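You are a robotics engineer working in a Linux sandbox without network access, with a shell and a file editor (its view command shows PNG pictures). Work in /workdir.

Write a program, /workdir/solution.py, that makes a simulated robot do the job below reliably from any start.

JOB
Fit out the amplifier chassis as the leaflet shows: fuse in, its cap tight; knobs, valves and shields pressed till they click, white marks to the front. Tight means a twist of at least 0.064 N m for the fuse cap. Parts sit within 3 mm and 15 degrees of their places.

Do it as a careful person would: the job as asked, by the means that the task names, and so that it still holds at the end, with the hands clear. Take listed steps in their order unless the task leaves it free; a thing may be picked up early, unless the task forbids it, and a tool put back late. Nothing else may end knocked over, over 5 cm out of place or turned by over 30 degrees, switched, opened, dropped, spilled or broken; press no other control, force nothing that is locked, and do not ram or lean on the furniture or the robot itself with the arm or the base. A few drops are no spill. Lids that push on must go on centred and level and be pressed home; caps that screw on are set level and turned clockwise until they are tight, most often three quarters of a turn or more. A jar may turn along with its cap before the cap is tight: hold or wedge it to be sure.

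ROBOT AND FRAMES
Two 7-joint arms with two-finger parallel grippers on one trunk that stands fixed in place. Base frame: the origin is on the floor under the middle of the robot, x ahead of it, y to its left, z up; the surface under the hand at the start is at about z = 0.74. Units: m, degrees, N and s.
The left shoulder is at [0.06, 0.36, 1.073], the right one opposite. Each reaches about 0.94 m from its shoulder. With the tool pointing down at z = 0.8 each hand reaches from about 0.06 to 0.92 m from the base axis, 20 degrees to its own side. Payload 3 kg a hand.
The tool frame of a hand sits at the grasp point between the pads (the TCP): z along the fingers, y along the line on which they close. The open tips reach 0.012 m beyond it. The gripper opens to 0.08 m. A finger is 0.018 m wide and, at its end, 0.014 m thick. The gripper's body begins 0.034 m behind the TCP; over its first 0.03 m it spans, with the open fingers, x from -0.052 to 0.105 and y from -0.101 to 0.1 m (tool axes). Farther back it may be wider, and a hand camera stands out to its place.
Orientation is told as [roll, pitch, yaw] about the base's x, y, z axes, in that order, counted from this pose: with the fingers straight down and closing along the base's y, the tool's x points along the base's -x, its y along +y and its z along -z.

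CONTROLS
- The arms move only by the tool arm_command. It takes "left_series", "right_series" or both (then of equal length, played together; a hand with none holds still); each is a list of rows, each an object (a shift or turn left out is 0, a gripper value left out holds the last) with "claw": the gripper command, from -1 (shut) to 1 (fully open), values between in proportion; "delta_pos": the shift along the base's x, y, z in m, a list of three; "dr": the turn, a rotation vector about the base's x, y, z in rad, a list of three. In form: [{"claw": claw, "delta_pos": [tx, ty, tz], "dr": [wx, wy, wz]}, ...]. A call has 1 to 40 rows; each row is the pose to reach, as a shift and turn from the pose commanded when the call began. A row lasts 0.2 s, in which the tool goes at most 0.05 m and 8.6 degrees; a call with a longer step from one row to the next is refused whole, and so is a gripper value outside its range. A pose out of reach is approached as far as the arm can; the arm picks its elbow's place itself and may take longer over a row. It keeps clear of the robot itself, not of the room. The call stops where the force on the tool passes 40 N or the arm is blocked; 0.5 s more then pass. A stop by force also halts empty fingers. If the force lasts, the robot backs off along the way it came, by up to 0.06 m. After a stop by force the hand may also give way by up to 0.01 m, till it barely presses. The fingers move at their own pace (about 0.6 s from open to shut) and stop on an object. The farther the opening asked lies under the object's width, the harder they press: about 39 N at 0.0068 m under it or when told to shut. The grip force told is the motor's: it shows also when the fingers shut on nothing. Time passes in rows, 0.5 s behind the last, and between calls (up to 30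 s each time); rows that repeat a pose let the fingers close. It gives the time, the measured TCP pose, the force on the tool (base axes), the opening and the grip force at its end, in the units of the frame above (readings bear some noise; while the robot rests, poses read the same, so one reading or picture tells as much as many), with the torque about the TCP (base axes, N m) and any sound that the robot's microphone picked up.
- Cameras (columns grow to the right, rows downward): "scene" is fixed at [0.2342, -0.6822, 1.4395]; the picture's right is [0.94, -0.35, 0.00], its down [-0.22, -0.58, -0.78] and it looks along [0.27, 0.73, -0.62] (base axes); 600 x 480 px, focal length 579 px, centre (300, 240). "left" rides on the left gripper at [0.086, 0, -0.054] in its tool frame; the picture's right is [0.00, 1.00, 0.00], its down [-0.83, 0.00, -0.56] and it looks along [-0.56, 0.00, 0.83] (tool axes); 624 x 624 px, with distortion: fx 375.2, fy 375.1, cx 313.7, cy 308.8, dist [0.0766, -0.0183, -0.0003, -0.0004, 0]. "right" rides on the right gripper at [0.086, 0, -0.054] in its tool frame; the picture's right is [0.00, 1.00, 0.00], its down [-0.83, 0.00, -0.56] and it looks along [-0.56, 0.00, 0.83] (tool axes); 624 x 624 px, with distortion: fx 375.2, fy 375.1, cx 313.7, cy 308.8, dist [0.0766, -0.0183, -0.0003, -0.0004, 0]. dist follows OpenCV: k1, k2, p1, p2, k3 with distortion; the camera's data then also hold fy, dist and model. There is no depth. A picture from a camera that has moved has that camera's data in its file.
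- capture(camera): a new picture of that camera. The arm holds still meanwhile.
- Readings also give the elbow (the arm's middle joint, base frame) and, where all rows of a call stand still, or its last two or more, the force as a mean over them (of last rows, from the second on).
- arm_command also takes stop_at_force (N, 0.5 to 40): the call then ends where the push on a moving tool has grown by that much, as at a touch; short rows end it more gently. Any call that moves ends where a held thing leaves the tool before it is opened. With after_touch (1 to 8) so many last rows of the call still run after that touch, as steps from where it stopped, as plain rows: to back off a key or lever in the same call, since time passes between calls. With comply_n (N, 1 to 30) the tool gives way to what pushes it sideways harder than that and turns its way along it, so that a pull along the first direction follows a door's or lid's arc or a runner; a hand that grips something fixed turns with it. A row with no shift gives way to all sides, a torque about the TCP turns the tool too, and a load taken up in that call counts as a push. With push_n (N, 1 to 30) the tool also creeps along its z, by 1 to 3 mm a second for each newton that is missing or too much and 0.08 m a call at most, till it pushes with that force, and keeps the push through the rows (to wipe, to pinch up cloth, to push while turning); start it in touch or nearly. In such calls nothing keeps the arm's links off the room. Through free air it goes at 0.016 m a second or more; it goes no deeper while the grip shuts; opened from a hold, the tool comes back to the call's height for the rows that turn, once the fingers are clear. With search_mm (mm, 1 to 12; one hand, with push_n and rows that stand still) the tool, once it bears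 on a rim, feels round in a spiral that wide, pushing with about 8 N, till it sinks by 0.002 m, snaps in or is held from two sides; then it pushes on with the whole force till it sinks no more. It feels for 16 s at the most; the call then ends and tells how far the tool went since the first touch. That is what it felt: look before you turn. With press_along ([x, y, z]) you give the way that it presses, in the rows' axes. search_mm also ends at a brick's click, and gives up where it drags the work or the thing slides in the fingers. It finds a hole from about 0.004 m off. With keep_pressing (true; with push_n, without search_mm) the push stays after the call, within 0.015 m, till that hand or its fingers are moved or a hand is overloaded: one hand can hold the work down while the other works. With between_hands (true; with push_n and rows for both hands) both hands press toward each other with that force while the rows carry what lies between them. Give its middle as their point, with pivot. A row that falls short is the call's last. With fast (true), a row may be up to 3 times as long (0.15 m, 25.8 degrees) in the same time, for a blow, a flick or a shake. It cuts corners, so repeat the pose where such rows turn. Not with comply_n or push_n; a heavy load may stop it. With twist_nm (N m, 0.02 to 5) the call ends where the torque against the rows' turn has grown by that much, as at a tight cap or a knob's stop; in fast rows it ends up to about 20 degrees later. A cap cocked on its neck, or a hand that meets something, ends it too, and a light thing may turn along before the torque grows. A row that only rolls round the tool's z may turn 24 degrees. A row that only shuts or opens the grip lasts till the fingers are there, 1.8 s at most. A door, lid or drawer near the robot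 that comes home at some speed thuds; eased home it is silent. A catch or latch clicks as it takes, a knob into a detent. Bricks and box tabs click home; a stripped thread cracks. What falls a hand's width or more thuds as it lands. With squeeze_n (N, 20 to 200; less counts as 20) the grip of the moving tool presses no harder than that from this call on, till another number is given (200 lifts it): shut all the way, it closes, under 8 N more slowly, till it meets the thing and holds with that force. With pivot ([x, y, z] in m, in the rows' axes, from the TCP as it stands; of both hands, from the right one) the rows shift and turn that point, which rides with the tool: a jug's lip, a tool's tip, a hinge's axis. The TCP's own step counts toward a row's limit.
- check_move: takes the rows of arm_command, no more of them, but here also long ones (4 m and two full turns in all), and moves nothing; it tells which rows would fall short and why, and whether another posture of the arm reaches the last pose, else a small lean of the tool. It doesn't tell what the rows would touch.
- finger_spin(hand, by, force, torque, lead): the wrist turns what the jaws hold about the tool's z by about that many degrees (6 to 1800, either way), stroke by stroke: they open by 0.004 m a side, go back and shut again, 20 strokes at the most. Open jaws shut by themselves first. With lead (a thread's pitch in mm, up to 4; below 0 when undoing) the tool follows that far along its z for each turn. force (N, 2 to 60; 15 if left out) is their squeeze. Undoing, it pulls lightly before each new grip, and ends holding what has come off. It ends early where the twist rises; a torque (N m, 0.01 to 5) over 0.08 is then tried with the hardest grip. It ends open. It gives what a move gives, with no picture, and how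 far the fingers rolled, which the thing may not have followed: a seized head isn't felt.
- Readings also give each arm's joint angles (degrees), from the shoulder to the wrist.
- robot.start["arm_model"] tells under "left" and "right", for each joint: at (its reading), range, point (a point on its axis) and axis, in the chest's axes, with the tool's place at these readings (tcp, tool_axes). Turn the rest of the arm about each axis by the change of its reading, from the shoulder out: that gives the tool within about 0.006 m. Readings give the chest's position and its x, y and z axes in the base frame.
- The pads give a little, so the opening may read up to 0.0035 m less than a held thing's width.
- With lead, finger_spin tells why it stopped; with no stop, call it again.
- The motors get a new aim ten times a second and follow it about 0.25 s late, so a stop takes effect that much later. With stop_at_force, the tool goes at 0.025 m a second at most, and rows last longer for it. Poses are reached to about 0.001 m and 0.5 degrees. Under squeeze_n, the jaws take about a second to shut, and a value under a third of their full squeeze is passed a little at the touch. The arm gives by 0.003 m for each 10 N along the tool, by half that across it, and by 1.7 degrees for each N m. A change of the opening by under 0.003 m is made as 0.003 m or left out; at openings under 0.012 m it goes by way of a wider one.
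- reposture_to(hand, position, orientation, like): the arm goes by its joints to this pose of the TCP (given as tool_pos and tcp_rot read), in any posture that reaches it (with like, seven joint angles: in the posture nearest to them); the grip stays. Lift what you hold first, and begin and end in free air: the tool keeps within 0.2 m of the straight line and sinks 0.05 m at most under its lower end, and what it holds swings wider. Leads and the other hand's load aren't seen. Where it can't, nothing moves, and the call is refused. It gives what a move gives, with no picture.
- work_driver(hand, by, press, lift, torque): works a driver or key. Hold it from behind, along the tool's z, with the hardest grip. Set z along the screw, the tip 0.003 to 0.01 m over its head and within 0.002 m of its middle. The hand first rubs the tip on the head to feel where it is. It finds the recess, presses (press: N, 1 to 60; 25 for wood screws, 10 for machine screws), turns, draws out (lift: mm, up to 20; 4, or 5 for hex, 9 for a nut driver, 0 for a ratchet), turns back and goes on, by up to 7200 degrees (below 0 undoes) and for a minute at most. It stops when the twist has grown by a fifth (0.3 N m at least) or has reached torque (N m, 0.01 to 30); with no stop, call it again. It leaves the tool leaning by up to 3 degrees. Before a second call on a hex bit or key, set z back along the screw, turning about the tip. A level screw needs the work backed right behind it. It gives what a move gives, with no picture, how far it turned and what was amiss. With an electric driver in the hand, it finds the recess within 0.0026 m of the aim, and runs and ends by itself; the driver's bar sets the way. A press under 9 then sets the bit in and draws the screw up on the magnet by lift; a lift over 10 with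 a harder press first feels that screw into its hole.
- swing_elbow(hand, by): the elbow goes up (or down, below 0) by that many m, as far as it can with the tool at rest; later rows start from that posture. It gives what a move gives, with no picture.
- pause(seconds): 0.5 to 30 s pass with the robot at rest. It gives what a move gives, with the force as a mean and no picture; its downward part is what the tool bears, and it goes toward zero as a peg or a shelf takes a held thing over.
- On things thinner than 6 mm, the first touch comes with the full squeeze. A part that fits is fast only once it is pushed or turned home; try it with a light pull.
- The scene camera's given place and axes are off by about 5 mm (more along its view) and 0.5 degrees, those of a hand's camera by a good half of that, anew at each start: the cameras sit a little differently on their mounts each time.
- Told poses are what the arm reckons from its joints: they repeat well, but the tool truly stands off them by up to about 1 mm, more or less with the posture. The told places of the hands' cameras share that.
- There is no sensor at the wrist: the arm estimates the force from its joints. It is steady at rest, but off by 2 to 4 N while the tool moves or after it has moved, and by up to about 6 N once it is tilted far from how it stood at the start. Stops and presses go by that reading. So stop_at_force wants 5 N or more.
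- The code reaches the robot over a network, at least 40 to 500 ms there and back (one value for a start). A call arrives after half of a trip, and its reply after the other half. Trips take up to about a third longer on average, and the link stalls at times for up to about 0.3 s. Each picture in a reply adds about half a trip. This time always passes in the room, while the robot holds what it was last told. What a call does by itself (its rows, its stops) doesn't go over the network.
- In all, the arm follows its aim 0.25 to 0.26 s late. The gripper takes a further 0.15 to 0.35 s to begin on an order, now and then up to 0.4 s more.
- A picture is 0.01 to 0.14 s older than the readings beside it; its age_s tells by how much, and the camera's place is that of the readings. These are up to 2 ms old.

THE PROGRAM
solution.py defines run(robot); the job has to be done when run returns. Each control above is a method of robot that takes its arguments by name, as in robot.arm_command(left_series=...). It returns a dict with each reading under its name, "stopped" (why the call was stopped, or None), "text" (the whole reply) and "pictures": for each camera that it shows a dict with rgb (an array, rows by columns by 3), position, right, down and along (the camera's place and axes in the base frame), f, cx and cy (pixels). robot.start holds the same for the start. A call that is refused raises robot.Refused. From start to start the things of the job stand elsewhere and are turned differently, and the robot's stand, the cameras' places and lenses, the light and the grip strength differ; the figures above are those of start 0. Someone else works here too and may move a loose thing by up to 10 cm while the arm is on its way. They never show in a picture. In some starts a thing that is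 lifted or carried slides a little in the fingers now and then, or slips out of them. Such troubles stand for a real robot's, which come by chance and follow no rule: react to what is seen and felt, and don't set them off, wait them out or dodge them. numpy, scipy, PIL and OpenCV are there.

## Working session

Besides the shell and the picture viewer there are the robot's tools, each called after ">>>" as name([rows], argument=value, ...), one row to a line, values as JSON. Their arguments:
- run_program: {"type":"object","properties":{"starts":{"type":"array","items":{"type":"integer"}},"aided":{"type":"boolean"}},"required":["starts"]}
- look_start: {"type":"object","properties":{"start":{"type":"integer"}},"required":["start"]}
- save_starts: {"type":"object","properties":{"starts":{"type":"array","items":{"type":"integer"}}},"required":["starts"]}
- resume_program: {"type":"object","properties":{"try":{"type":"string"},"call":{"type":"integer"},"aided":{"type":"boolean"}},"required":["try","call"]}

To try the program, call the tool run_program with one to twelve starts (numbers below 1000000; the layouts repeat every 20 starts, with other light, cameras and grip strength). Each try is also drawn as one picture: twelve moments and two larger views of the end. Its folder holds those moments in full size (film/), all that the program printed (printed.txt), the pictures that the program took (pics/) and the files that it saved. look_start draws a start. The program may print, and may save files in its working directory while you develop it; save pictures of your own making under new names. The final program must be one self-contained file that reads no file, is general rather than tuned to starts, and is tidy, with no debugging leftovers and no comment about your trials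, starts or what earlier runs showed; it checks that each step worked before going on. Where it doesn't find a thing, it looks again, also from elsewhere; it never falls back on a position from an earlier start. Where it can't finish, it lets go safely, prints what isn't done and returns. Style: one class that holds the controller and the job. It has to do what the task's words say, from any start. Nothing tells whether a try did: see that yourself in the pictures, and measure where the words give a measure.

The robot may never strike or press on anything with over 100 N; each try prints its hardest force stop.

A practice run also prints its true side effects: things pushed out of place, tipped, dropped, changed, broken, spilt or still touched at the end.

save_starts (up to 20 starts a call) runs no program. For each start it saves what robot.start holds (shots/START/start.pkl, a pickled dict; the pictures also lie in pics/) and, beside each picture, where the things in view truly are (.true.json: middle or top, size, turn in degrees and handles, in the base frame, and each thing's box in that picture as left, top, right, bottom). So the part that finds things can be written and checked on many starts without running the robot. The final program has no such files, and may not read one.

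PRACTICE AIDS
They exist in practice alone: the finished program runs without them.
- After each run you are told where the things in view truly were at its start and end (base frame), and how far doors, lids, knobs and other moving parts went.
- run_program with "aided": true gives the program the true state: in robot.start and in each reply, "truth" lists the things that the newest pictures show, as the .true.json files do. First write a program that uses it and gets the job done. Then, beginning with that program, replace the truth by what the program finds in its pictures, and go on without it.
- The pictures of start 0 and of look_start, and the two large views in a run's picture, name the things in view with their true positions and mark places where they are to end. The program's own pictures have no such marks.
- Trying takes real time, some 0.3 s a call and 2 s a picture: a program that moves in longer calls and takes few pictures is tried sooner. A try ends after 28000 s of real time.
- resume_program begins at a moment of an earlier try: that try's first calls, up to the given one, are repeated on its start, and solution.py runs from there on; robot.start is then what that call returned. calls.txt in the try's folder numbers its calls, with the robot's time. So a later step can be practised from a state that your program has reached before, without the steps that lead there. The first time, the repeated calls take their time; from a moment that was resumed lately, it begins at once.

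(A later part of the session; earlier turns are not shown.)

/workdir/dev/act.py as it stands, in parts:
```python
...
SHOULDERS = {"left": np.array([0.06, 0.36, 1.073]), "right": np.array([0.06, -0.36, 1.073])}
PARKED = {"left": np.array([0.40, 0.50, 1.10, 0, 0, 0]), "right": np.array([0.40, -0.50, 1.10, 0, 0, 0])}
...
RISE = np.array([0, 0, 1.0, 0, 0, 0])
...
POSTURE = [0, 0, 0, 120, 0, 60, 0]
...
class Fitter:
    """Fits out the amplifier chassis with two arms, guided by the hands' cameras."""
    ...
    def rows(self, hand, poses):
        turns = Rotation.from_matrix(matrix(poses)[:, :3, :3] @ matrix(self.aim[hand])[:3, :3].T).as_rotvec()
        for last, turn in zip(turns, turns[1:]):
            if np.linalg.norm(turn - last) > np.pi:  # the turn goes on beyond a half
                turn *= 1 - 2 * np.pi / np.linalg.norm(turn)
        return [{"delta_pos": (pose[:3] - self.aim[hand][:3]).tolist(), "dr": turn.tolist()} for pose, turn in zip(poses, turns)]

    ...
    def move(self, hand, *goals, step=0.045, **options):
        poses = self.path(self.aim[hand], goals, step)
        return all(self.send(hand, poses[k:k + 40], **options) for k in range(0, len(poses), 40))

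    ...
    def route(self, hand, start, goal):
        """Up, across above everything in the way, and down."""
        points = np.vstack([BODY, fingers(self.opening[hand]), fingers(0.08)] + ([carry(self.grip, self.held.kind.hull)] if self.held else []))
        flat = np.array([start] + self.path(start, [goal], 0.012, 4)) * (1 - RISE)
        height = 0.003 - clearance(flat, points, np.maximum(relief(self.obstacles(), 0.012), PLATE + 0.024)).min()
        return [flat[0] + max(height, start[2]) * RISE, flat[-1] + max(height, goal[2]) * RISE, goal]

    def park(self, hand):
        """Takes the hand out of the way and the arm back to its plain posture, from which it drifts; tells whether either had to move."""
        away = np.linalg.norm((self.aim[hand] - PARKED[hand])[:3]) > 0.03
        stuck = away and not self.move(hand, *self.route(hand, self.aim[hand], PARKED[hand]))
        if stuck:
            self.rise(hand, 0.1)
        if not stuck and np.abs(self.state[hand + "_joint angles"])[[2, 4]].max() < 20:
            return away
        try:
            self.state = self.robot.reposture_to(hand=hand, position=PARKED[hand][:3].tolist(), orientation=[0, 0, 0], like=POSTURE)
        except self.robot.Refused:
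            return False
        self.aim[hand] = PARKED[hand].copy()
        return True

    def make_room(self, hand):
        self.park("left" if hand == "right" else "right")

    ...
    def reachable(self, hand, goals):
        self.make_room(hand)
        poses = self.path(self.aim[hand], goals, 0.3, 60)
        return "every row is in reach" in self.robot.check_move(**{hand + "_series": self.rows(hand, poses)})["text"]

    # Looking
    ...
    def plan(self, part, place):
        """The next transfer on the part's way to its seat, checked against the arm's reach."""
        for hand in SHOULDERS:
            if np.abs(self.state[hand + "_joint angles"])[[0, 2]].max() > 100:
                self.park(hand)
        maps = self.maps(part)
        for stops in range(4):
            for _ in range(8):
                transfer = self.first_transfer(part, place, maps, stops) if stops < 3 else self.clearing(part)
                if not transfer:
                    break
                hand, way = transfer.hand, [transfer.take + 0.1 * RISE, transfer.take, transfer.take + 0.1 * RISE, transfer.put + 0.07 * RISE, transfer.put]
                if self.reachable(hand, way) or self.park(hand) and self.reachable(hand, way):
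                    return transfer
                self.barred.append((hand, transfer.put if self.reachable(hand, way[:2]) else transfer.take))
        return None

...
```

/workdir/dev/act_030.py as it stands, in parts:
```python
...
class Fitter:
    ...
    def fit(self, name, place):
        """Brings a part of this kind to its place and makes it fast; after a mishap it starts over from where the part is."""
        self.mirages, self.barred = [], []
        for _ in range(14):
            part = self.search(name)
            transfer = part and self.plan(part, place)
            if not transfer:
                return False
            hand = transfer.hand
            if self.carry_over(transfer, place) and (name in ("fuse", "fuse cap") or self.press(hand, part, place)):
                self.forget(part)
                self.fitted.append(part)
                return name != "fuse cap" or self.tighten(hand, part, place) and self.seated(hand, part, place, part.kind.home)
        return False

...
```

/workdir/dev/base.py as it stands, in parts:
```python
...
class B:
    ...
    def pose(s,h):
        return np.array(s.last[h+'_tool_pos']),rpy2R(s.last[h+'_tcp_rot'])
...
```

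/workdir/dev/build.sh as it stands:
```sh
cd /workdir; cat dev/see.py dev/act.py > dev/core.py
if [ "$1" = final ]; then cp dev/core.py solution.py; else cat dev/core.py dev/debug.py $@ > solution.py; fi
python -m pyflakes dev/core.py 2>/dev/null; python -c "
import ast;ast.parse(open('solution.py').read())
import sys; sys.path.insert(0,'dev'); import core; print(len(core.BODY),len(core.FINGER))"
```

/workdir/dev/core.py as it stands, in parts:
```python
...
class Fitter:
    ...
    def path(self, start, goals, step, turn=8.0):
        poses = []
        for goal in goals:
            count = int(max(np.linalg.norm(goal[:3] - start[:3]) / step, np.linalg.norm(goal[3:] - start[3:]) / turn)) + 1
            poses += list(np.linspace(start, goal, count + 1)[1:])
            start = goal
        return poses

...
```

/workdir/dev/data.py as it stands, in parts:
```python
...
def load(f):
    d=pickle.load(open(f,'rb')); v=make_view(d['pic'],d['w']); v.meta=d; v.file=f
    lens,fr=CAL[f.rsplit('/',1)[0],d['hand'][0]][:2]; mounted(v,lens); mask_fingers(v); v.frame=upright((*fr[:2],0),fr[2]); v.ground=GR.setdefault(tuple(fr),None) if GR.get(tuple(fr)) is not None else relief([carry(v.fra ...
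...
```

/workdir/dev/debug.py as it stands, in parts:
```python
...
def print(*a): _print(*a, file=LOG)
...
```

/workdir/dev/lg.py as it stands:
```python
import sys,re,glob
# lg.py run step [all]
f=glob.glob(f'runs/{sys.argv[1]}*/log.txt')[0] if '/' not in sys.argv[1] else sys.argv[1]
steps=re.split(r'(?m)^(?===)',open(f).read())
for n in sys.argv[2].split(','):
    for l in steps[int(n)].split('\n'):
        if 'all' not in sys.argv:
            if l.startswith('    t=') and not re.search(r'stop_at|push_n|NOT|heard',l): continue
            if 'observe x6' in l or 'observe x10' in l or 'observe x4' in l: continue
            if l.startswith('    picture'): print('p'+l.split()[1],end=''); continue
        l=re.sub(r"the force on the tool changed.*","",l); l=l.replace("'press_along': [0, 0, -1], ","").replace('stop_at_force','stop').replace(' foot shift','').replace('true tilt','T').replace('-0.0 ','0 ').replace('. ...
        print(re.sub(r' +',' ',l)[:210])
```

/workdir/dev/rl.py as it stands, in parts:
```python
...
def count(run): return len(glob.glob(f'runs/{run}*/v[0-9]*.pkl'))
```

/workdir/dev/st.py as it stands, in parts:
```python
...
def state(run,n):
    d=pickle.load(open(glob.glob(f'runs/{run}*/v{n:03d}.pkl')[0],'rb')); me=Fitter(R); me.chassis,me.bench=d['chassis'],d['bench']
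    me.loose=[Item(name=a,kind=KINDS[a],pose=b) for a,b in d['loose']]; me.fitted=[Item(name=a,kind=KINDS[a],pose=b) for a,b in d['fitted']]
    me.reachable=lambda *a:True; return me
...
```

>>> run_program(starts=[276,277,256,278,279,280], aided=true)

```text
start 276: the program ran to its end; ended at 757 s after 431 calls; force stops 0; side effects: none; picture: runs/044_start276/film.png
truly, at the start (base frame, m): long fuse middle [0.365, -0.385, 0.765], turned -90.0 degrees; black pointer knob middle [0.35, 0.01, 0.757], turned -90.0 degrees; black pointer knob middle [0.35, -0.16, 0.757], turned -55.0 degrees; black pointer knob middle [0.35, -0.047, 0.757], turned -120.0 degrees; red pointer knob middle [0.364, -0.12, 0.757], turned -96.0 degrees; small valve middle [0.36, 0.145, 0.779], turned -90.0 degrees; valve shield middle [0.364, 0.234, 0.764], turned -40.0 degrees; small valve middle [0.42, 0.145, 0.779], turned -120.0 degrees; valve shield middle [0.42, 0.22, 0.779], turned -90.0 degrees; small valve middle [0.48, 0.145, 0.779], turned -75.0 degrees; valve shield middle [0.48, 0.22, 0.779], turned -90.0 degrees; power valve middle [0.505, -0.308, 0.8], turned -70.0 degrees; power valve middle [0.435, -0.308, 0.8], turned -90.0 degrees; rectifier valve middle [0.365, -0.308, 0.792], turned -125.0 degrees; fuse cap middle [0.278, -0.301, 0.75], turned -95.0 degrees; amplifier chassis middle [0.49, -0.08, 0.806], turned -90.0 degrees
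truly, at the end (base frame, m): black pointer knob middle [0.435, 0.03, 0.813], turned -89.0 degrees; black pointer knob middle [0.435, -0.08, 0.813], turned -90.0 degrees; black pointer knob middle [0.435, -0.025, 0.813], turned -89.0 degrees; red pointer knob middle [0.435, -0.135, 0.813], turned -90.0 degrees; small valve middle [0.484, -0.08, 0.83], turned -90.0 degrees; valve shield middle [0.484, 0.03, 0.832], turned 167.0 degrees; small valve middle [0.484, -0.025, 0.83], turned -90.0 degrees; valve shield middle [0.484, -0.08, 0.832], turned -87.0 degrees; small valve middle [0.484, 0.03, 0.83], turned -90.0 degrees; valve shield middle [0.484, -0.025, 0.832], turned -90.0 degrees; power valve middle [0.538, -0.077, 0.853], turned -87.0 degrees; power valve middle [0.538, -0.022, 0.853], turned -90.0 degrees; rectifier valve middle [0.538, -0.132, 0.845], turned -92.0 degrees; fuse cap middle [0.484, -0.155, 0.825], turned 179.0 degrees; amplifier chassis middle [0.49, -0.08, 0.806], turned -90.0 degrees; brown parts board middle [0.45, -0.08, 0.752], turned -90.0 degrees
truly, parts that move: teal mailer right inner wall turns from 90 (shut) to 0 (open) degrees: 0 at the start, 0 to 0 on the way, 0 at the end
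t=415 fuse cap (-0.006, -0.075) ok after 3 plans; t=661 shield (-0.006, 0.11) ok after 3 plans; inspect min 0.62 
U U bl bl bl res fu U fu .21 .22 .42 U sm sm sm shs shs x x x x sh re po po | fitted 15 sim 757s real 1058s

start 277: the program ran to its end; ended at 726 s after 401 calls; force stops 0; side effects: none; picture: runs/044_start277/film.png
truly, at the start (base frame, m): long fuse middle [0.515, -0.235, 0.765], turned -90.0 degrees; black pointer knob middle [0.481, 0.163, 0.757], turned -92.0 degrees; black pointer knob middle [0.5, -0.01, 0.757], turned -55.0 degrees; black pointer knob middle [0.493, 0.114, 0.757], turned -164.0 degrees; red pointer knob middle [0.5, 0.046, 0.757], turned -80.0 degrees; small valve middle [0.51, 0.295, 0.779], turned -90.0 degrees; valve shield middle [0.51, 0.37, 0.779], turned -90.0 degrees; small valve middle [0.57, 0.295, 0.779], turned -120.0 degrees; valve shield middle [0.567, 0.388, 0.764], turned 113.0 degrees; small valve middle [0.63, 0.295, 0.779], turned -75.0 degrees; valve shield middle [0.63, 0.37, 0.779], turned -90.0 degrees; power valve middle [0.655, -0.158, 0.8], turned -70.0 degrees; power valve middle [0.585, -0.158, 0.8], turned -90.0 degrees; rectifier valve middle [0.515, -0.158, 0.792], turned -125.0 degrees; fuse cap middle [0.649, -0.271, 0.761], turned -166.0 degrees; amplifier chassis middle [0.64, 0.07, 0.806], turned -90.0 degrees
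truly, at the end (base frame, m): black pointer knob middle [0.585, 0.069, 0.813], turned -91.0 degrees; black pointer knob middle [0.585, 0.124, 0.813], turned -91.0 degrees; black pointer knob middle [0.585, 0.179, 0.813], turned -90.0 degrees; red pointer knob middle [0.585, 0.014, 0.813], turned -90.0 degrees; small valve middle [0.634, 0.069, 0.83], turned -91.0 degrees; valve shield middle [0.634, 0.069, 0.832], turned -90.0 degrees; small valve middle [0.634, 0.124, 0.83], turned -90.0 degrees; valve shield middle [0.634, 0.179, 0.832], turned 70.0 degrees; small valve middle [0.634, 0.179, 0.83], turned -92.0 degrees; valve shield middle [0.634, 0.124, 0.832], turned -90.0 degrees; power valve middle [0.688, 0.072, 0.853], turned -88.0 degrees; power valve middle [0.688, 0.127, 0.853], turned -89.0 degrees; rectifier valve middle [0.688, 0.017, 0.845], turned -94.0 degrees; fuse cap middle [0.634, -0.006, 0.825], turned -166.0 degrees; amplifier chassis middle [0.64, 0.069, 0.806], turned -90.0 degrees; brown parts board middle [0.6, 0.07, 0.752], turned -90.0 degrees
t=153 black knob (-0.055, 0.11) ok after 2 plans; t=625 shield (-0.006, 0.11) ok after 2 plans; inspect min 0.55 
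U U bls bl bl re fu fu 0.03 .17 .23 .54 U sm sm sm sh shs sh re po po | fitted 15 sim 726s real 1017s

start 256: the program ran to its end; ended at 817 s after 475 calls; force stops 0; side effects: none; picture: runs/044_start256/film.png
truly, at the start (base frame, m): long fuse middle [0.365, -0.385, 0.765], turned -90.0 degrees; black pointer knob middle [0.35, 0.01, 0.757], turned -90.0 degrees; black pointer knob middle [0.35, -0.16, 0.757], turned -55.0 degrees; black pointer knob middle [0.35, -0.047, 0.757], turned -120.0 degrees; red pointer knob middle [0.364, -0.12, 0.757], turned -96.0 degrees; small valve middle [0.36, 0.145, 0.779], turned -90.0 degrees; valve shield middle [0.364, 0.234, 0.764], turned -40.0 degrees; small valve middle [0.42, 0.145, 0.779], turned -120.0 degrees; valve shield middle [0.42, 0.22, 0.779], turned -90.0 degrees; small valve middle [0.48, 0.145, 0.779], turned -75.0 degrees; valve shield middle [0.48, 0.22, 0.779], turned -90.0 degrees; power valve middle [0.505, -0.308, 0.8], turned -70.0 degrees; power valve middle [0.435, -0.308, 0.8], turned -90.0 degrees; rectifier valve middle [0.365, -0.308, 0.792], turned -125.0 degrees; fuse cap middle [0.278, -0.301, 0.75], turned -95.0 degrees; amplifier chassis middle [0.49, -0.08, 0.806], turned -90.0 degrees
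truly, at the end (base frame, m): black pointer knob middle [0.435, 0.03, 0.813], turned -90.0 degrees; black pointer knob middle [0.435, -0.08, 0.813], turned -89.0 degrees; black pointer knob middle [0.435, -0.025, 0.813], turned -90.0 degrees; red pointer knob middle [0.435, -0.135, 0.813], turned -90.0 degrees; small valve middle [0.484, -0.081, 0.83], turned -91.0 degrees; valve shield middle [0.484, 0.029, 0.832], turned -96.0 degrees; small valve middle [0.484, -0.026, 0.83], turned -91.0 degrees; valve shield middle [0.484, -0.081, 0.832], turned -90.0 degrees; small valve middle [0.484, 0.029, 0.83], turned -91.0 degrees; valve shield middle [0.484, -0.026, 0.832], turned -90.0 degrees; power valve middle [0.538, -0.078, 0.853], turned -89.0 degrees; power valve middle [0.538, -0.023, 0.853], turned -88.0 degrees; rectifier valve middle [0.538, -0.133, 0.845], turned -89.0 degrees; fuse cap middle [0.484, -0.156, 0.825], turned 180.0 degrees; amplifier chassis middle [0.49, -0.081, 0.806], turned -90.0 degrees; brown parts board middle [0.45, -0.08, 0.752], turned -90.0 degrees
truly, parts that move: teal mailer right inner wall turns from 90 (shut) to 0 (open) degrees: 0 at the start, 0 to 0 on the way, 0 at the end
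t=84 slid black knob [0.1 0.  0. ] lean -0 spin -18; t=405 fuse cap (-0.006, -0.075) ok after 3 plans; t=666 shield (-0.006, 0.11) ok after 4 plans; t=751 rectifier (0.048, -0.052) ok after 3 plans; inspect min 0.67 
U U bl bl bls re fu fu .26 .25 .21 sm sm sm shs shs U U sh re U po po | fitted 15 sim 817s real 1166s

start 278: the program ran to its end; ended at 726 s after 375 calls; force stops 0; side effects: none; picture: runs/044_start278/film.png
truly, at the start (base frame, m): long fuse middle [0.465, -0.285, 0.765], turned -90.0 degrees; black pointer knob middle [0.468, 0.104, 0.757], turned 159.0 degrees; black pointer knob middle [0.469, -0.065, 0.757], turned -44.0 degrees; black pointer knob middle [0.468, 0.054, 0.757], turned 166.0 degrees; red pointer knob middle [0.45, -0.004, 0.757], turned -80.0 degrees; small valve middle [0.46, 0.245, 0.779], turned -90.0 degrees; valve shield middle [0.46, 0.32, 0.779], turned -90.0 degrees; small valve middle [0.52, 0.245, 0.779], turned -120.0 degrees; valve shield middle [0.52, 0.32, 0.779], turned -90.0 degrees; small valve middle [0.58, 0.245, 0.779], turned -75.0 degrees; valve shield middle [0.58, 0.32, 0.779], turned -90.0 degrees; power valve middle [0.605, -0.208, 0.8], turned -70.0 degrees; power valve middle [0.535, -0.208, 0.8], turned -90.0 degrees; rectifier valve middle [0.465, -0.208, 0.792], turned -125.0 degrees; fuse cap middle [0.622, -0.299, 0.761], turned 92.0 degrees; amplifier chassis middle [0.59, 0.02, 0.806], turned -90.0 degrees
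truly, at the end (base frame, m): black pointer knob middle [0.535, 0.075, 0.813], turned -88.0 degrees; black pointer knob middle [0.535, 0.02, 0.813], turned -91.0 degrees; black pointer knob middle [0.535, 0.13, 0.813], turned -90.0 degrees; red pointer knob middle [0.535, -0.035, 0.813], turned -89.0 degrees; small valve middle [0.584, 0.019, 0.83], turned -91.0 degrees; valve shield middle [0.584, 0.019, 0.832], turned -89.0 degrees; small valve middle [0.584, 0.074, 0.83], turned -90.0 degrees; valve shield middle [0.584, 0.074, 0.832], turned -90.0 degrees; small valve middle [0.584, 0.129, 0.83], turned -89.0 degrees; valve shield middle [0.584, 0.129, 0.832], turned -90.0 degrees; power valve middle [0.638, 0.022, 0.853], turned -89.0 degrees; power valve middle [0.638, 0.077, 0.853], turned -90.0 degrees; rectifier valve middle [0.638, -0.033, 0.845], turned -88.0 degrees; fuse cap middle [0.584, -0.056, 0.825], turned 90.0 degrees; amplifier chassis middle [0.59, 0.019, 0.806], turned -90.0 degrees; brown parts board middle [0.55, 0.02, 0.752], turned -90.0 degrees
inspect min 0.67 
U U bl U bl bl re fu fus .25 .30 .22 sm sm sm shs shs shs re po po | fitted 15 sim 726s real 1040s

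start 279: the program ran to its end; ended at 720 s after 381 calls; force stops 0; side effects: none; picture: runs/044_start279/film.png
truly, at the start (base frame, m): long fuse middle [0.515, -0.185, 0.765], turned -90.0 degrees; black pointer knob middle [0.5, 0.21, 0.757], turned -90.0 degrees; black pointer knob middle [0.5, 0.04, 0.757], turned -55.0 degrees; black pointer knob middle [0.5, 0.153, 0.757], turned -120.0 degrees; red pointer knob middle [0.5, 0.096, 0.757], turned -80.0 degrees; small valve middle [0.51, 0.345, 0.779], turned -90.0 degrees; valve shield middle [0.51, 0.42, 0.779], turned -90.0 degrees; small valve middle [0.57, 0.345, 0.779], turned -120.0 degrees; valve shield middle [0.57, 0.42, 0.779], turned -90.0 degrees; small valve middle [0.63, 0.345, 0.779], turned -75.0 degrees; valve shield middle [0.63, 0.42, 0.779], turned -90.0 degrees; power valve middle [0.655, -0.108, 0.8], turned -70.0 degrees; power valve middle [0.585, -0.108, 0.8], turned -90.0 degrees; rectifier valve middle [0.515, -0.108, 0.792], turned -125.0 degrees; fuse cap middle [0.46, 0.09, 0.761], turned 47.0 degrees; amplifier chassis middle [0.64, 0.12, 0.806], turned -90.0 degrees
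truly, at the end (base frame, m): black pointer knob middle [0.585, 0.12, 0.813], turned -90.0 degrees; black pointer knob middle [0.585, 0.23, 0.813], turned -90.0 degrees; black pointer knob middle [0.585, 0.175, 0.813], turned -90.0 degrees; red pointer knob middle [0.585, 0.065, 0.813], turned -89.0 degrees; small valve middle [0.634, 0.12, 0.83], turned -90.0 degrees; valve shield middle [0.634, 0.12, 0.832], turned -89.0 degrees; small valve middle [0.634, 0.175, 0.83], turned -88.0 degrees; valve shield middle [0.634, 0.175, 0.832], turned -90.0 degrees; small valve middle [0.634, 0.23, 0.83], turned -91.0 degrees; valve shield middle [0.634, 0.23, 0.832], turned -90.0 degrees; power valve middle [0.688, 0.123, 0.853], turned -90.0 degrees; power valve middle [0.688, 0.178, 0.853], turned -91.0 degrees; rectifier valve middle [0.688, 0.068, 0.845], turned -93.0 degrees; fuse cap middle [0.634, 0.045, 0.825], turned 47.0 degrees; amplifier chassis middle [0.64, 0.12, 0.806], turned -90.0 degrees; brown parts board middle [0.6, 0.12, 0.752], turned -90.0 degrees
t=189 slid red knob [-0.  0. -0.] lean -0 spin -24; t=199 not seated red knob; t=234 red knob (-0.055, -0.055) ok after 2 plans; t=634 slid rectifier [1.1 0.  0. ] lean 0 spin -5; inspect min 0.65 
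U U bl bl bl re res fu fu .09 .29 .36 .16 sm sm sm sh sh shs re po po | fitted 15 sim 720s real 1038s

start 280: the program ran to its end; ended at 761 s after 428 calls; force stops 1, the hardest at 40 N; side effects: none; picture: runs/044_start280/film.png
truly, at the start (base frame, m): long fuse middle [0.465, -0.235, 0.765], turned -90.0 degrees; black pointer knob middle [0.45, 0.16, 0.757], turned -90.0 degrees; black pointer knob middle [0.45, -0.01, 0.757], turned -55.0 degrees; black pointer knob middle [0.45, 0.103, 0.757], turned -120.0 degrees; red pointer knob middle [0.45, 0.046, 0.757], turned -80.0 degrees; small valve middle [0.46, 0.295, 0.779], turned -90.0 degrees; valve shield middle [0.442, 0.386, 0.764], turned 11.0 degrees; small valve middle [0.52, 0.295, 0.779], turned -120.0 degrees; valve shield middle [0.52, 0.37, 0.779], turned -90.0 degrees; small valve middle [0.58, 0.295, 0.779], turned -75.0 degrees; valve shield middle [0.58, 0.37, 0.779], turned -90.0 degrees; power valve middle [0.605, -0.158, 0.8], turned -70.0 degrees; power valve middle [0.535, -0.158, 0.8], turned -90.0 degrees; rectifier valve middle [0.465, -0.158, 0.792], turned -125.0 degrees; fuse cap middle [0.527, -0.306, 0.75], turned 178.0 degrees; amplifier chassis middle [0.59, 0.07, 0.806], turned -90.0 degrees
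truly, at the end (base frame, m): black pointer knob middle [0.535, 0.125, 0.813], turned -90.0 degrees; black pointer knob middle [0.535, 0.18, 0.813], turned -91.0 degrees; black pointer knob middle [0.535, 0.07, 0.813], turned -86.0 degrees; red pointer knob middle [0.535, 0.015, 0.813], turned -90.0 degrees; small valve middle [0.584, 0.07, 0.83], turned -90.0 degrees; valve shield middle [0.584, 0.18, 0.832], turned -134.0 degrees; small valve middle [0.584, 0.125, 0.83], turned -90.0 degrees; valve shield middle [0.584, 0.07, 0.832], turned -109.0 degrees; small valve middle [0.584, 0.18, 0.83], turned -92.0 degrees; valve shield middle [0.584, 0.125, 0.832], turned -91.0 degrees; power valve middle [0.638, 0.073, 0.853], turned -90.0 degrees; power valve middle [0.638, 0.128, 0.853], turned -91.0 degrees; rectifier valve middle [0.638, 0.018, 0.845], turned -93.0 degrees; fuse cap middle [0.584, -0.005, 0.825], turned -109.0 degrees; amplifier chassis middle [0.59, 0.07, 0.806], turned -90.0 degrees; brown parts board middle [0.55, 0.07, 0.752], turned -90.0 degrees
t=171 black knob (-0.055, 0.055) ok after 2 plans; t=433 fuse cap (-0.006, -0.075) ok after 2 plans; t=447 slid small valve [ 0.5 -0.   0. ] lean -0 spin -11; t=649 shield (-0.006, 0.11) ok after 2 plans; inspect min 0.56 
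U U bl bl bls re U fu U fu .36 0.01 .03 .19 .19 sm sm sm sh shs U sh re po U po U | fitted 15 sim 760s real 1111s
```

```bash
cd /workdir; grep -h unwound runs/044*/log.txt | cut -c1-170 | head -12; grep -h unreachable runs/044*/log.txt | cut -c1-170; grep -h "passes\|over 40\|force on the tool passed" runs/044_start280/log.txt | cut -c1-330; python dev/lg.py 044_start256 12,13 | cut -c1-190 | grep -v "^ t="
```

```text
   unwound left [36.3, 13.2, 10.8, 123.9, -11.1, 42.4, 85.0] [11.4, -38.8, -29.3, 146.0, -19.0, 70.0, -5.5] [400.2 500.0 1099.8 | -0.1 -0.1 0.0]
   unwound right [18.2, 1.0, 18.7, 140.8, -8.7, 36.7, 74.0] [0.8, -35.9, -20.4, 146.4, -12.7, 68.3, -11.1] [399.8 -500.1 1099.6 | 0.0 0.0 0.0]
   unwound left [39.7, 9.7, 7.7, 119.6, 11.2, 61.7, 40.8] [10.3, -38.5, -28.3, 146.1, -18.4, 69.8, -6.2] [399.6 500.2 1100.2 | 0.1 -0.1 -0.1]
   unwound right [-25.3, 89.0, 79.2, 148.3, -141.3, 110.0, 117.8] [-53.3, 92.2, 95.8, 163.2, -123.1, 105.4, 103.2] [375.9 -90.7 928.3 | 0.0 -39.1 0.2]
   unwound right [-84.8, -28.8, 109.4, 129.1, 38.4, 47.2, -0.8] [-58.4, -39.4, 31.2, 145.8, 20.1, 70.5, -40.1] [400.2 -500.7 1099.5 | -0.2 0.2 -0.2]
   unwound left [38.8, 13.6, 7.7, 123.1, -10.0, 42.4, 83.6] [13.5, -39.6, -30.9, 145.9, -20.5, 70.6, -4.3] [399.6 499.7 1100.0 | 0.1 0.0 -0.1]
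   unwound right [19.8, 1.3, 16.8, 140.3, -8.1, 36.9, 73.0] [3.1, -36.4, -22.3, 146.3, -13.9, 68.6, -10.0] [399.7 -499.8 1099.6 | 0.1 0.0 0.0]
   unwound right [-139.5, -50.9, 120.0, 126.8, 62.6, 102.6, -5.2] [-79.6, -51.2, 46.5, 144.1, 35.2, 78.8, -53.8] [400.5 -500.6 1099.9 | 0.0 0.0 -0.2]
   unwound right [31.5, 8.0, -5.5, 142.4, 1.7, 29.8, 59.7] [13.4, -39.0, -30.9, 145.5, -19.7, 70.6, -4.5] [401.3 -499.4 1100.4 | 0.4 0.1 -0.2]
   unwound left [24.9, 18.1, 1.2, 116.7, -6.9, 42.9, 60.8] [3.9, -36.6, -23.0, 146.2, -14.5, 68.9, -9.6] [399.0 500.2 1100.2 | 0.0 0.1 0.0]
   unwound right [40.5, 33.7, -0.6, 91.3, -5.5, 53.3, 73.2] [12.1, -39.0, -29.8, 146.0, -19.3, 70.1, -5.1] [399.8 -499.6 1099.8 | 0.1 -0.1 -0.1]
   unwound right [30.2, 35.1, 1.8, 98.3, -1.4, 46.5, 52.6] [1.3, -36.2, -20.9, 146.5, -13.1, 68.4, -10.9] [398.8 -500.4 1099.8 | -0.1 0.0 0.0]
   unreachable right [347.8 252.6 767.4 | 0.0 40.0 132.4] [380.5 5.2 803.0 | 0.0 -49.7 0.0]
   unreachable right [347.8 252.6 767.4 | 0.0 40.0 132.4] [347.8 252.6 767.4 | 0.0 40.0 132.4]
   unreachable right [347.8 252.6 767.2 | 0.0 50.0 132.4] [325.7 -19.9 803.0 | 0.0 -39.7 0.0]
   unreachable right [347.8 252.6 767.2 | 0.0 50.0 132.4] [347.8 252.6 767.2 | 0.0 50.0 132.4]
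    t=716.2 l n22 [638.3 127.4 894.7 | 0.0 0.0 0.0] err [0.1 -0.2 20.0 | 0.0 0.0 0.3] F [-1.3, 0.4, 0.5] Tz 0.12 w 0.0045 J[-23, 34, 49, 109, -33, 52, 43]  {'stop_at_force': 28} ['heard: snap', 'stops so far: 1, the hardest at 40 N', 'stopped in row 15 (left hand): the force on the tool passed its limit at 40 N (the readings are
== shield (-0.006, 0.11)
 plan 2.6s shield rel [-125.7 314. 763.6] tilt 89.9 mark -47 | err [-8.3 -6.4 -0.4] T 90 mark -48 left cost 8.5 standing final False [379.6 216.3 767.4 | 0 45 -47.3] -> [381.8 -165 803 | 0 -
p73 observe x1 q 0.79 shield rel [-118.1 320. 762.4] tilt 90 mark -49 | err [-0.7 -0.4 -1.6] T 90 mark -48
p74 observe x1 q 0.73 shield rel [-117.9 319.7 762.6] tilt 90.1 mark -48 | err [-0.5 -0.7 -1.4] T 90 mark -48
 observe x2 q 0.77 shield rel [-117.9 319.8 762.6] tilt 90.1 mark -49 | err [-0.5 -0.6 -1.4] T 90 mark -48
 plan 3.3s shield rel [-117.9 319.8 762.6] tilt 90.1 mark -49 | err [-0.5 -0.6 -1.4] T 90 mark -48 left cost 8.5 standing final False [387 221.8 767.4 | 0 45 -48.7] -> [380.7 -165 803 | 0 -4
p75 observe x1 q 0.81 shield rel [-118.1 319.5 762.5] tilt 90.3 mark -49 | err [-0.7 -0.9 -1.5] T 90 mark -48
p76 observe x1 q 0.74 shield rel [-117.8 319.5 762.7] tilt 90 mark -49 | err [-0.4 -0.9 -1.3] T 90 mark -48
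 observe x2 q 0.77 shield rel [-117.9 319.5 762.6] tilt 90.1 mark -49 | err [-0.5 -0.9 -1.4] T 90 mark -48
p77 took lens 0.00 lean -45.9 shield rel [-117.7 319.7 763.2] tilt 90.8 mark -49 | err [-0.3 -0.7 -0.8] T 90 mark -48
p78p79p80 unwound left [39.7, 9.7, 7.7, 119.6, 11.2, 61.7, 40.8] [10.3, -38.5, -28.3, 146.1, -18.4, 69.8, -6.2] [399.6 500.2 1100.2 | 0.1 -0.1 -0.1]
p81p82p83 stock 3s: 4 loose
 plan 5.0s shield rel [-134. 317.8 762.7] tilt 89.8 mark 113 | err [-0.6 0.4 -1.3] T 90 mark -67 right cost 10.9 standing final False [346.3 259.1 767.4 | 0 40 112.8] -> [371 20 803 | 0 -49.
p84 observe x1 q 0.74 shield rel [-132.7 317. 762.5] tilt 89.3 mark 113 | err [ 0.7 -0.4 -1.5] T 90 mark -67
p85 observe x1 q 0.73 shield rel [-132.3 317.4 762.7] tilt 89.9 mark 113 | err [ 1.1 0.1 -1.3] T 90 mark -67
 observe x2 q 0.72 shield rel [-132.4 317.3 762.6] tilt 89.6 mark 113 | err [ 1. -0.1 -1.4] T 90 mark -67
p86 took lens 0.13 lean -49.8 shield rel [-133.2 317. 763. ] tilt 90.4 mark 113 | err [ 0.2 -0.4 0. ] T 90 mark -67
p87 track q 1.17 [-0.01 0. 0.02] lean -49.8->-49.8 spin 0 shield rel [-114.4 100.2 800.5] tilt 0.4 mark 3 | err [0.9 0.8 0.5] T 1 mark 163
 unwound right [-25.3, 89.0, 79.2, 148.3, -141.3, 110.0, 117.8] [-53.3, 92.2, 95.8, 163.2, -123.1, 105.4, 103.2] [375.9 -90.7 928.3 | 0 -39.1 0.2]
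 plan 8.0s shield rel [-114.4 100.1 779.5] tilt 0 mark 3 | err [-0.1 0.7 0.5] T 0 mark 165 left cost 1.4 standing final True [374.9 19.7 803 | 0 0 20.0] -> [483.3 29.5 856 | 0 0 30.0]
p88 observe x1 q 0.97 shield rel [-114.9 99.6 779.5] tilt 0 mark 3 | err [-0.6 0.2 0.5] T 0 mark 165
p89 observe x1 q 0.89 shield rel [-114.5 99.9 779.5] tilt 0 mark 3 | err [-0.2 0.5 0.5] T 0 mark 165
 observe x2 q 0.92 shield rel [-114.8 99.7 779.5] tilt 0 mark 3 | err [-0.5 0.3 0.5] T 0 mark 165
p90 took lens 0.00 lean 0.2 shield rel [-113.9 99.7 779.6] tilt 0.5 mark 3 | err [ 0.4 0.3 -0.4] T 0 mark 165
p91 track q 1.22 [0.09 0. 0. ] lean 0.2->0.2 spin 0 shield rel [ -6. 109.6 900.8] tilt 0.4 mark 13 | err [ 0.3 1.2 -0.2] T 0 mark 175
 ticks 6 shift [-0. -0.25] yaw -0.02 
 entered True foot 802.4

== rectifier (0.048, -0.052)
 plan 3.0s rectifier rel [-123.9 -226.4 792. ] tilt 0 mark 147 | err [-43.7 39.9 20. ] T 109 mark 142 right cost 1.9 standing final True [365.3 -307.1 821.5 | 0 0 20.0] -> [537.2 -132.7 875 
p92 observe x1 q -0.32 rectifier rel [-118.1 -232.3 792. ] tilt 0 mark -73 | err [-37.9 34. 20. ] T 109 mark 142
p93p94p95p96p97p98 stock 3s: 3 loose
 plan 3.6s rectifier rel [ -76.9 -264.9 770.1] tilt 106.8 mark -65 | err [ 3.3 1.4 -1.9] T 109 mark 142 right cost 12.2 standing final False [424.2 -371.2 768.6 | 0 55 -64.9] -> [368.9 20 81
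p99 observe x1 q 0.93 rectifier rel [ -79.4 -266.8 768.8] tilt 106.8 mark -64 | err [ 0.8 -0.5 -3.2] T 109 mark 142
p100 observe x1 q 0.84 rectifier rel [ -79.2 -265.6 769. ] tilt 106.3 mark -64 | err [ 0.9 0.7 -3. ] T 109 mark 142
 observe x2 q 0.85 rectifier rel [ -79.2 -265.9 768.7] tilt 106.4 mark -64 | err [ 1. 0.5 -3.3] T 109 mark 142
p101 took lens 0.01 lean -52.4 rectifier rel [ -79.4 -265.6 770. ] tilt 107.5 mark -64 | err [ 0.8 0.7 -2. ] T 108 mark 142
p102 track q 0.79 [ 0.28 0. -0.35] lean -52.4->-52.4 spin -0.7 rectifier rel [-114.1 101.1 809.9] tilt 1.2 mark 128 | err [2.2 1.5 0.9] T 2 mark 124
 plan 4.8s rectifier rel [-114.2 100.5 790.5] tilt 0 mark 128 | err [3.1 1.8 0.5] T 0 mark 124 right cost 1.9 standing final True [375.1 19.8 820 | 0 -5 0.0] -> [537.2 -132.7 875 | 0 -5 51.7
p103 observe x1 q 0.84 rectifier rel [-116.8 99.1 790.5] tilt 0 mark 129 | err [0.5 0.4 0.5] T 0 mark 124
p104 observe x1 q 0.94 rectifier rel [-116.3 99. 790.5] tilt 0 mark 127 | err [1. 0.3 0.5] T 0 mark 124
 observe x2 q 0.89 rectifier rel [-116.5 99. 790.5] tilt 0 mark 128 | err [0.8 0.4 0.5] T 0 mark 124
p105 took lens -0.03 lean -4.9 rectifier rel [-116.4 98.6 790.3] tilt 0.4 mark 128 | err [ 0.9 -0. 0.3] T 0 mark 124
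p106 track q 0.88 [-0.05 -0. 0. ] lean -4.9->-4.9 spin 4.3 rectifier rel [ 47.9 -51.7 869.7] tilt 0.4 mark 175 | err [ 1.2 0.5 -0.3] T 0 mark 176
 ticks 4 shift [0.99 0.52] yaw -0.01 
p107 track q 0.80 [ 0.07 0. -0.01] lean -4.9->-4.9 spin 0.4 rectifier rel [ 47.7 -52.6 869.5] tilt 0.4 mark 179 | err [ 1. 0.2 -0.5] T 0 mark -179
 ticks 4 shift [0.01 0.28] yaw -0.01 
 entered True foot 804.2
p108 ticks 6 shift [0.42 0.04] yaw 0.00 
 seated True q 0.91 dz 0.7 rectifier rel [ 48. -52. 846.2] tilt 0 mark -178 | err [0.7 1.1 0.2] T 0 mark -179
```

```bash
cd /workdir; python dev/lg.py 044_start256 12 all | cut -c1-230 | sed -n '20,75p' | grep -v "observe\|picture"; ls runs/044_start256/film; grep -n reposture runs/044_start256/calls.txt
```

```text
 t=574.2 l n1 [387.9 221.4 767.5 | 0 45 -48.5] err [-0.3 0.6 -0.9 | 0 -0.1 -0.2] F [1.7, 1.9, -0.4] Tz 0.16 w 0.0281 J[35, 29, -6, 132, -12, 63, -10] 0 
 took lens 0.00 lean -45.9 shield rel [-117.7 319.7 763.2] tilt 90.8 mark -49 | err [-0.3 -0.7 -0.8] T 90 mark -48
 t=576.1 l n18 [380.7 -165 823 | 0 -45.1 0.0] err [5.8 332.1 60.4 | 0.2 77 -41.8] F [1.7, 3.2, -1.1] Tz 0.16 w 0 J[36, 8, -3, 137, -5, 66, -6] ['stopped in row 5 (left hand): the held thing left the tool; the c
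 t=577.3 l n1 [386.5 167.1 883.4 | 0.2 31.9 -41.8] err [0.1 0.1 -0.2 | 0 0 0.0] F [1.9, 3.2, -1.1] Tz 0.17 w 0.037 J[36, 8, -3, 137, -5, 66, -6] 0.0366 
 t=578.3 l n2 [386.6 167.2 923.2 | 0.2 31.9 -41.8] err [-0.4 0.2 0.1 | 0 -0.1 0.0] F [0.2, 2.3, -2.1] Tz 0.04 w 0.037 J[36, 3, -3, 136, -5, 72, -6] 
 t=580.3 l n7 [399.8 250 975 | 0 15 0.0] err [0.1 0 0.5 | -0.1 0.2 -0.2] F [1.4, 0.9, -0.6] Tz -0.02 w 0.0798 J[26, -17, -10, 150, 2, 62, 16] 0.08 
 t=582.3 l n5 [399.8 100 975 | 0 15 0.0] err [-0.2 -0.3 -0.2 | -0.1 0.3 -0.3] F [-0.6, 1.4, -1.3] Tz 0.05 w 0.0798 J[34, -6, 1, 139, 10, 60, 28] 0.08 
 t=584.1 l n5 [399.8 -50 975 | 0 15 0.0] err [0 -0.9 -0.7 | 0 0.3 -0.3] F [-0.2, 3.6, -1.7] Tz -0.09 w 0.0798 J[40, 10, 8, 120, 11, 62, 41] 0.08 
 t=587.9 l n15 [400 500 1100 | 0 0 0.0] err [-0.4 0.2 0.2 | 0.1 -0.1 -0.1] F [-0.5, 1.8, -1.5] Tz -0.05 w 0.0798 J[10, -38, -28, 146, -18, 70, -6] 
 unwound left [39.7, 9.7, 7.7, 119.6, 11.2, 61.7, 40.8] [10.3, -38.5, -28.3, 146.1, -18.4, 69.8, -6.2] [399.6 500.2 1100.2 | 0.1 -0.1 -0.1]
 t=591.3 r n5 [399.8 -410 975 | 0 15 0.0] err [-0.2 0.4 0.5 | -0.1 0.4 -0.1] F [-1.0, -3.2, -0.5] Tz -0.11 w 0.0798 J[-9, -19, 1, 152, -2, 62, -6] 0.08 
 t=593.1 r n5 [399.8 -260 975 | 0 15 0.0] err [-0.5 0 -0.2 | -0.1 0.4 -0.1] F [-0.1, -3.3, -0.6] Tz -0.27 w 0.0798 J[2, -18, 13, 150, 8, 62, 9] 0.08 
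 t=594.9 r n5 [399.8 -110 975 | 0 15 0.0] err [-0.8 -0.3 0.5 | -0.1 0.3 -0.1] F [-0.7, -1.8, -1.2] Tz -0.12 w 0.0798 J[10, -8, 23, 140, 13, 61, 25] 0.08 
 stock 3s: 4 loose
 plan 5.0s shield rel [-134. 317.8 762.7] tilt 89.8 mark 113 | err [-0.6 0.4 -1.3] T 90 mark -67 right cost 10.9 standing final False [346.3 259.1 767.4 | 0 40 112.8] -> [371 20 803 | 0 -49.8 0.0]
 t=604.2 r n16 [346.3 259.1 867.4 | 0 40 112.8] err [-0.5 -0.8 -0.6 | 0.2 0.4 0.3] F [1.8, -1.1, 1.6] Tz -0.16 w 0.0428 J[59, 66, 29, 49, -48, 106, -30] 0.0426 
 t=607.8 r n7 [347.6 258.3 802.1 | 0 40 112.8] err [-0.3 -0.3 0.1 | 0.2 0.4 0.2] F [2.0, -0.6, 2.3] Tz -0.06 w 0.0428 J[60, 72, 27, 46, -49, 102, -29] {'stop': 10} 
 t=610.3 r n5 [347.3 258.5 767.1 | 0 40 112.7] err [0 0 -0.3 | 0.2 0.4 0.3] F [2.1, 0.6, 2.1] Tz -0.04 w 0.0428 J[62, 77, 26, 42, -49, 100, -29] {'stop': 10} 
 t=612.1 r n1 [347.3 258.5 767.1 | 0 40 112.7] err [-0.3 -0.1 -0.4 | -0.2 0.3 -0.2] F [3.3, -0.8, 0.8] Tz -0.19 w 0.0279 J[62, 77, 26, 43, -49, 100, -29] 0 
 took lens 0.13 lean -49.8 shield rel [-133.2 317. 763. ] tilt 90.4 mark 113 | err [ 0.2 -0.4 0. ] T 90 mark -67
 t=618.6 r n24 [371 20 823 | 0 -49.8 0.0] err [-0.7 -0.3 0.4 | 0 0 0.1] F [-1.1, 0.6, 2.7] Tz 0.06 w 0.0277 J[-24, 90, 76, 147, -144, 109, 119] 
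 track q 1.17 [-0.01 0. 0.02] lean -49.8->-49.8 spin 0 shield rel [-114.4 100.2 800.5] tilt 0.4 mark 3 | err [0.9 0.8 0.5] T 1 mark 163
 t=619.7 r n1 [370.3 19.6 814.4 | 0 -49.8 0.0] err [0 -0.2 -0.4 | -0.1 0.1 0.2] F [0.0, 1.5, 3.9] Tz -0.17 w 0.0277 J[-24, 90, 75, 147, -145, 109, 119] 
 t=621.9 r n8 [370.3 19.6 800.4 | 0 -49.8 0.0] err [0 -0.3 1.3 | 0 0 0.2] F [-1.7, 0.5, 8.4] Tz -0.04 w 0.0275 J[-24, 91, 73, 146, -147, 109, 119] {'stop': 6} 
 t=623.5 r n1 [370.3 19.6 800.4 | 0 -49.8 0.0] err [0.1 -0.3 1.4 | -0.1 0.1 0.2] F [-1.0, 1.4, 4.3] Tz -0.07 w 0.0365 J[-24, 91, 73, 146, -147, 109, 119] 0.0366 
 t=624.7 r n3 [370.4 19.3 841.8 | -0.1 -49.7 0.2] err [-0.4 -1 0.1 | 0 0.1 0.0] F [-0.3, 1.2, 1.0] Tz -0.21 w 0.0365 J[-25, 89, 79, 148, -141, 110, 118] 
 t=627.8 r n15 [400 -500 1100 | 0 0 0.0] err [-24 409.4 -172.4 | 0.1 -39.1 0.2] F [0.7, 0.7, 1.2] Tz -0.08 w 0.0365 J[-53, 92, 96, 163, -123, 105, 103] ["right hand out of reach, approached as far as the arm ca
 t=628.6 r n6 [376 -90.6 1027.6 | 0.1 -39.1 0.2] err [-0.1 -0.1 -99.3 | -0.1 0 0.0] F [-0.1, 1.5, 1.3] Tz -0.15 w 0.0365 J[-53, 92, 96, 163, -123, 105, 103] ["right hand out of reach, approached as far as the a
 t=629.4 r n5 [376 -90.6 1027.6 | 0.1 -39.1 0.2] err [-0.1 -0.1 -99.3 | -0.1 0 0.0] F [0.0, 1.5, 1.2] Tz -0.15 w 0.0365 J[-53, 92, 96, 163, -123, 105, 103] ["right hand out of reach, approached as far as the ar
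 unwound right [-25.3, 89.0, 79.2, 148.3, -141.3, 110.0, 117.8] [-53.3, 92.2, 95.8, 163.2, -123.1, 105.4, 103.2] [375.9 -90.7 928.3 | 0 -39.1 0.2]
 plan 8.0s shield rel [-114.4 100.1 779.5] tilt 0 mark 3 | err [-0.1 0.7 0.5] T 0 mark 165 left cost 1.4 standing final True [374.9 19.7 803 | 0 0 20.0] -> [483.3 29.5 856 | 0 0 30.0]
 t=637.3 l n13 [374.9 19.7 903 | 0 0 20.0] err [0 0.2 -0.2 | -0.1 0.2 0.2] F [0.7, 1.4, -1.7] Tz -0.14 w 0.0428 J[-11, 4, 58, 144, -7, 34, 72] 0.0426 
 t=640.8 l n7 [374.4 19.2 838 | 0 0 20.0] err [0.2 -0.2 -0.3 | -0.1 0.2 0.1] F [0.1, 3.3, 0.5] Tz -0.02 w 0.0428 J[-2, 18, 45, 143, -29, 27, 88] {'stop': 10} 
00_0s.png
01_25s.png
02_81s.png
03_120s.png
04_151s.png
05_195s.png
06_249s.png
07_314s.png
08_392s.png
09_544s.png
10_676s.png
11_817s.png
13:13 21.7 s reposture_to
25:25 69.6 s reposture_to
339:339 589.7 s reposture_to
363:363 633.9 s reposture_to
436:436 755.5 s reposture_to
```

```bash
cd /workdir; cat > dev/fk.py <<'E'
import pickle,sys
sys.path.insert(0,'dev')
from core import *
np.set_printoptions(precision=3,suppress=True,linewidth=200)
model=pickle.load(open('runs/043_start277/reach.pkl','rb'))[2]
def fk(hand,q):
    m=model[hand]; T=np.eye(4); pts=[]
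    for a,p,ax,v in zip(m['at'],m['point'],m['axis'],q):
        pts.append((T@np.r_[p,1])[:3]); R=np.eye(4); R[:3,:3]=Rotation.from_rotvec(np.array(ax)*np.radians(v-a)).as_matrix(); R[:3,3]=p-R[:3,:3]@p; T=T@R
    pts.append((T@np.r_[m['tcp'],1])[:3]); return np.array(pts)+(0,0,1.073),T[:3,:3]@np.array(m['tool_axes']).T
if __name__=="__main__":
    for q in ([62,77,26,43,-49,100,-29],[-24,90,76,147,-144,109,119],[-24,91,73,146,-147,109,119],[-53,92,96,163,-123,105,103]):
        p,R=fk('right',q); print(q,'elbow',p[3],'wrist',p[4],'fl',p[6],'tcp',p[7])
    a,b=np.array([-53,92,96,163,-123,105,103]),np.array([-22.7,-33.5,0.2,146.7,0.1,66.8,-22.6])
    for t in np.linspace(0,1,11):
        p,R=fk('right',a+t*(b-a)); print('elbow',p[3],'wrist',p[4],'fl',p[6],'tcp',p[7],R[:,2])
E
python dev/fk.py; grep "t=627.8" runs/044_start256/log.txt | cut -c150-600
```

```text
[62, 77, 26, 43, -49, 100, -29] elbow [ 0.18  -0.056  1.072] wrist [0.276 0.311 0.971] fl [0.32  0.317 0.84 ] tcp [0.346 0.257 0.764]
[-24, 90, 76, 147, -144, 109, 119] elbow [ 0.381 -0.415  1.053] wrist [ 0.238 -0.056  0.986] fl [0.291 0.022 0.884] tcp [0.367 0.023 0.819]
[-24, 91, 73, 146, -147, 109, 119] elbow [ 0.38  -0.416  1.043] wrist [ 0.24  -0.058  0.965] fl [0.295 0.018 0.863] tcp [0.372 0.017 0.799]
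[-53, 92, 96, 163, -123, 105, 103] elbow [ 0.316 -0.563  1.071] wrist [ 0.262 -0.175  1.103] fl [ 0.313 -0.089  1.007] tcp [ 0.376 -0.088  0.93 ]
elbow [ 0.316 -0.563  1.071] wrist [ 0.262 -0.175  1.103] fl [ 0.313 -0.089  1.007] tcp [ 0.376 -0.088  0.93 ] [ 0.632  0.008 -0.775]
elbow [ 0.323 -0.546  1.126] wrist [ 0.265 -0.164  1.052] fl [ 0.29  -0.109  0.927] tcp [ 0.336 -0.131  0.841] [ 0.456 -0.218 -0.863]
elbow [ 0.322 -0.523  1.18 ] wrist [ 0.276 -0.174  1.006] fl [ 0.28  -0.157  0.868] tcp [ 0.307 -0.206  0.785] [ 0.27  -0.486 -0.831]
elbow [ 0.311 -0.496  1.231] wrist [ 0.297 -0.201  0.972] fl [ 0.283 -0.218  0.836] tcp [ 0.29  -0.289  0.766] [ 0.068 -0.71  -0.701]
elbow [ 0.29  -0.467  1.279] wrist [ 0.324 -0.241  0.96 ] fl [ 0.297 -0.281  0.83 ] tcp [ 0.282 -0.364  0.776] [-0.155 -0.829 -0.537]
elbow [ 0.258 -0.436  1.322] wrist [ 0.355 -0.287  0.971] fl [ 0.32  -0.338  0.847] tcp [ 0.282 -0.42   0.805] [-0.381 -0.823 -0.421]
elbow [ 0.215 -0.405  1.357] wrist [ 0.382 -0.334  1.009] fl [ 0.348 -0.385  0.885] tcp [ 0.292 -0.456  0.843] [-0.567 -0.711 -0.416]
elbow [ 0.162 -0.376  1.383] wrist [ 0.398 -0.377  1.069] fl [ 0.377 -0.424  0.94 ] tcp [ 0.312 -0.477  0.887] [-0.654 -0.536 -0.533]
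elbow [ 0.1   -0.351  1.397] wrist [ 0.395 -0.413  1.145] fl [ 0.401 -0.454  1.013] tcp [ 0.342 -0.488  0.94 ] [-0.591 -0.342 -0.731]
elbow [ 0.033 -0.331  1.397] wrist [ 0.369 -0.442  1.228] fl [ 0.412 -0.479  1.101] tcp [ 0.376 -0.495  1.01 ] [-0.361 -0.159 -0.919]
elbow [-0.037 -0.319  1.382] wrist [ 0.319 -0.467  1.307] fl [ 0.4   -0.501  1.2  ] tcp [ 0.4   -0.501  1.1  ] [-0. -0. -1.]
, -123, 105, 103]   ["right hand out of reach, approached as far as the arm can: row 4 (row 4: the arm would meet the robot's body; short by 0.011 m and 1.0 degrees)"] NOT
```

```bash
cd /workdir; python - <<'E'
s=open('dev/act.py').read()
def rep(a,b):
    global s
    assert s.count(a)==1,a
    s=s.replace(a,b)
a=s.index("    def park(self, hand):"); b=s.index("    def make_room(self")
s=s[:a]+'''    def reposture(self, hand, pose, like):
        try:
            self.state = self.robot.reposture_to(hand=hand, position=pose[:3].tolist(), orientation=pose[3:].tolist(), like=like)
        except self.robot.Refused:
            return False
        self.aim[hand] = pose.copy()
        return True

    def park(self, hand):
        """Takes the hand out of the way and the arm back to its plain posture, from which it drifts; tells whether either had to move."""
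        away = np.linalg.norm((self.aim[hand] - PARKED[hand])[:3]) > 0.03
        stuck = away and not self.move(hand, *self.route(hand, self.aim[hand], PARKED[hand]))
        joints = self.state[hand + "_joint angles"]
        if stuck:  # the hand swings wide in a big change of posture, so a small one lifts it first
            for ahead in (0.05, 0.15, -0.05):
                if self.aim[hand][2] < 1.05:
                    self.reposture(hand, self.aim[hand] * (1 - RISE) + (ahead, 0, 1.15, 0, 0, 0), joints)
        if stuck or np.abs(joints)[[2, 4]].max() > 20:
            return self.reposture(hand, PARKED[hand], POSTURE)
        return away

'''+s[b:]
rep('''        poses = self.path(self.aim[hand], goals, 0.3, 60)
        return "every row is in reach" in self.robot.check_move(**{hand + "_series": self.rows(hand, poses)})["text"]
''','''        try:
            verdict = self.robot.check_move(**{hand + "_series": self.rows(hand, self.path(self.aim[hand], goals, 0.2, 40))})
        except self.robot.Refused:
            return False
        return "every row is in reach" in verdict["text"]
''')
rep('''                hand, way = transfer.hand, [transfer.take + 0.1 * RISE, transfer.take, transfer.take + 0.1 * RISE, transfer.put + 0.07 * RISE, transfer.put]
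''','''                hand = transfer.hand
                way = [pose + height * RISE for pose in (transfer.take, transfer.put) for height in (0.1, 0, 0.08)] + [PARKED[hand]]
''')
open('dev/act.py','w').write(s)
E
cat > dev/probe3.py <<'E'


def run(robot):
    me = Fitter(robot); rp = robot.reposture_to
    class Spy:
        Refused = robot.Refused
        def __getattr__(_, n): return getattr(robot, n)
        def reposture_to(_, **k):
            print(me.state[k["hand"] + "_joint angles"], np.round(me.aim[k["hand"]], 3), np.round(k["position"], 2))
            try: r = rp(**k)
            except robot.Refused as e: print(e); raise
            print("->", r[k["hand"] + "_joint angles"], [l for l in r["text"].split("\n") if not l.startswith(("left_", "right_", "chest"))]); return r
    me.robot = Spy(); me.route = lambda h, a, b: [b]
    for hand in SHOULDERS: me.park(hand)
E
sh dev/build.sh final >/dev/null; cat dev/probe3.py >> solution.py; sed -n 358,364p runs/044_start256/calls.txt; grep -E " 89[0-9]\.[0-9] s" runs/040_start277/calls.txt
```

```text
358 623.5 s arm_command
359 624.7 s arm_command
360 627.8 s arm_command
361 628.6 s arm_command
362 629.4 s arm_command
363 633.9 s reposture_to
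364 634.0 s check_move
472 895.0 s arm_command
473 895.1 s check_move
474 896.2 s arm_command
```

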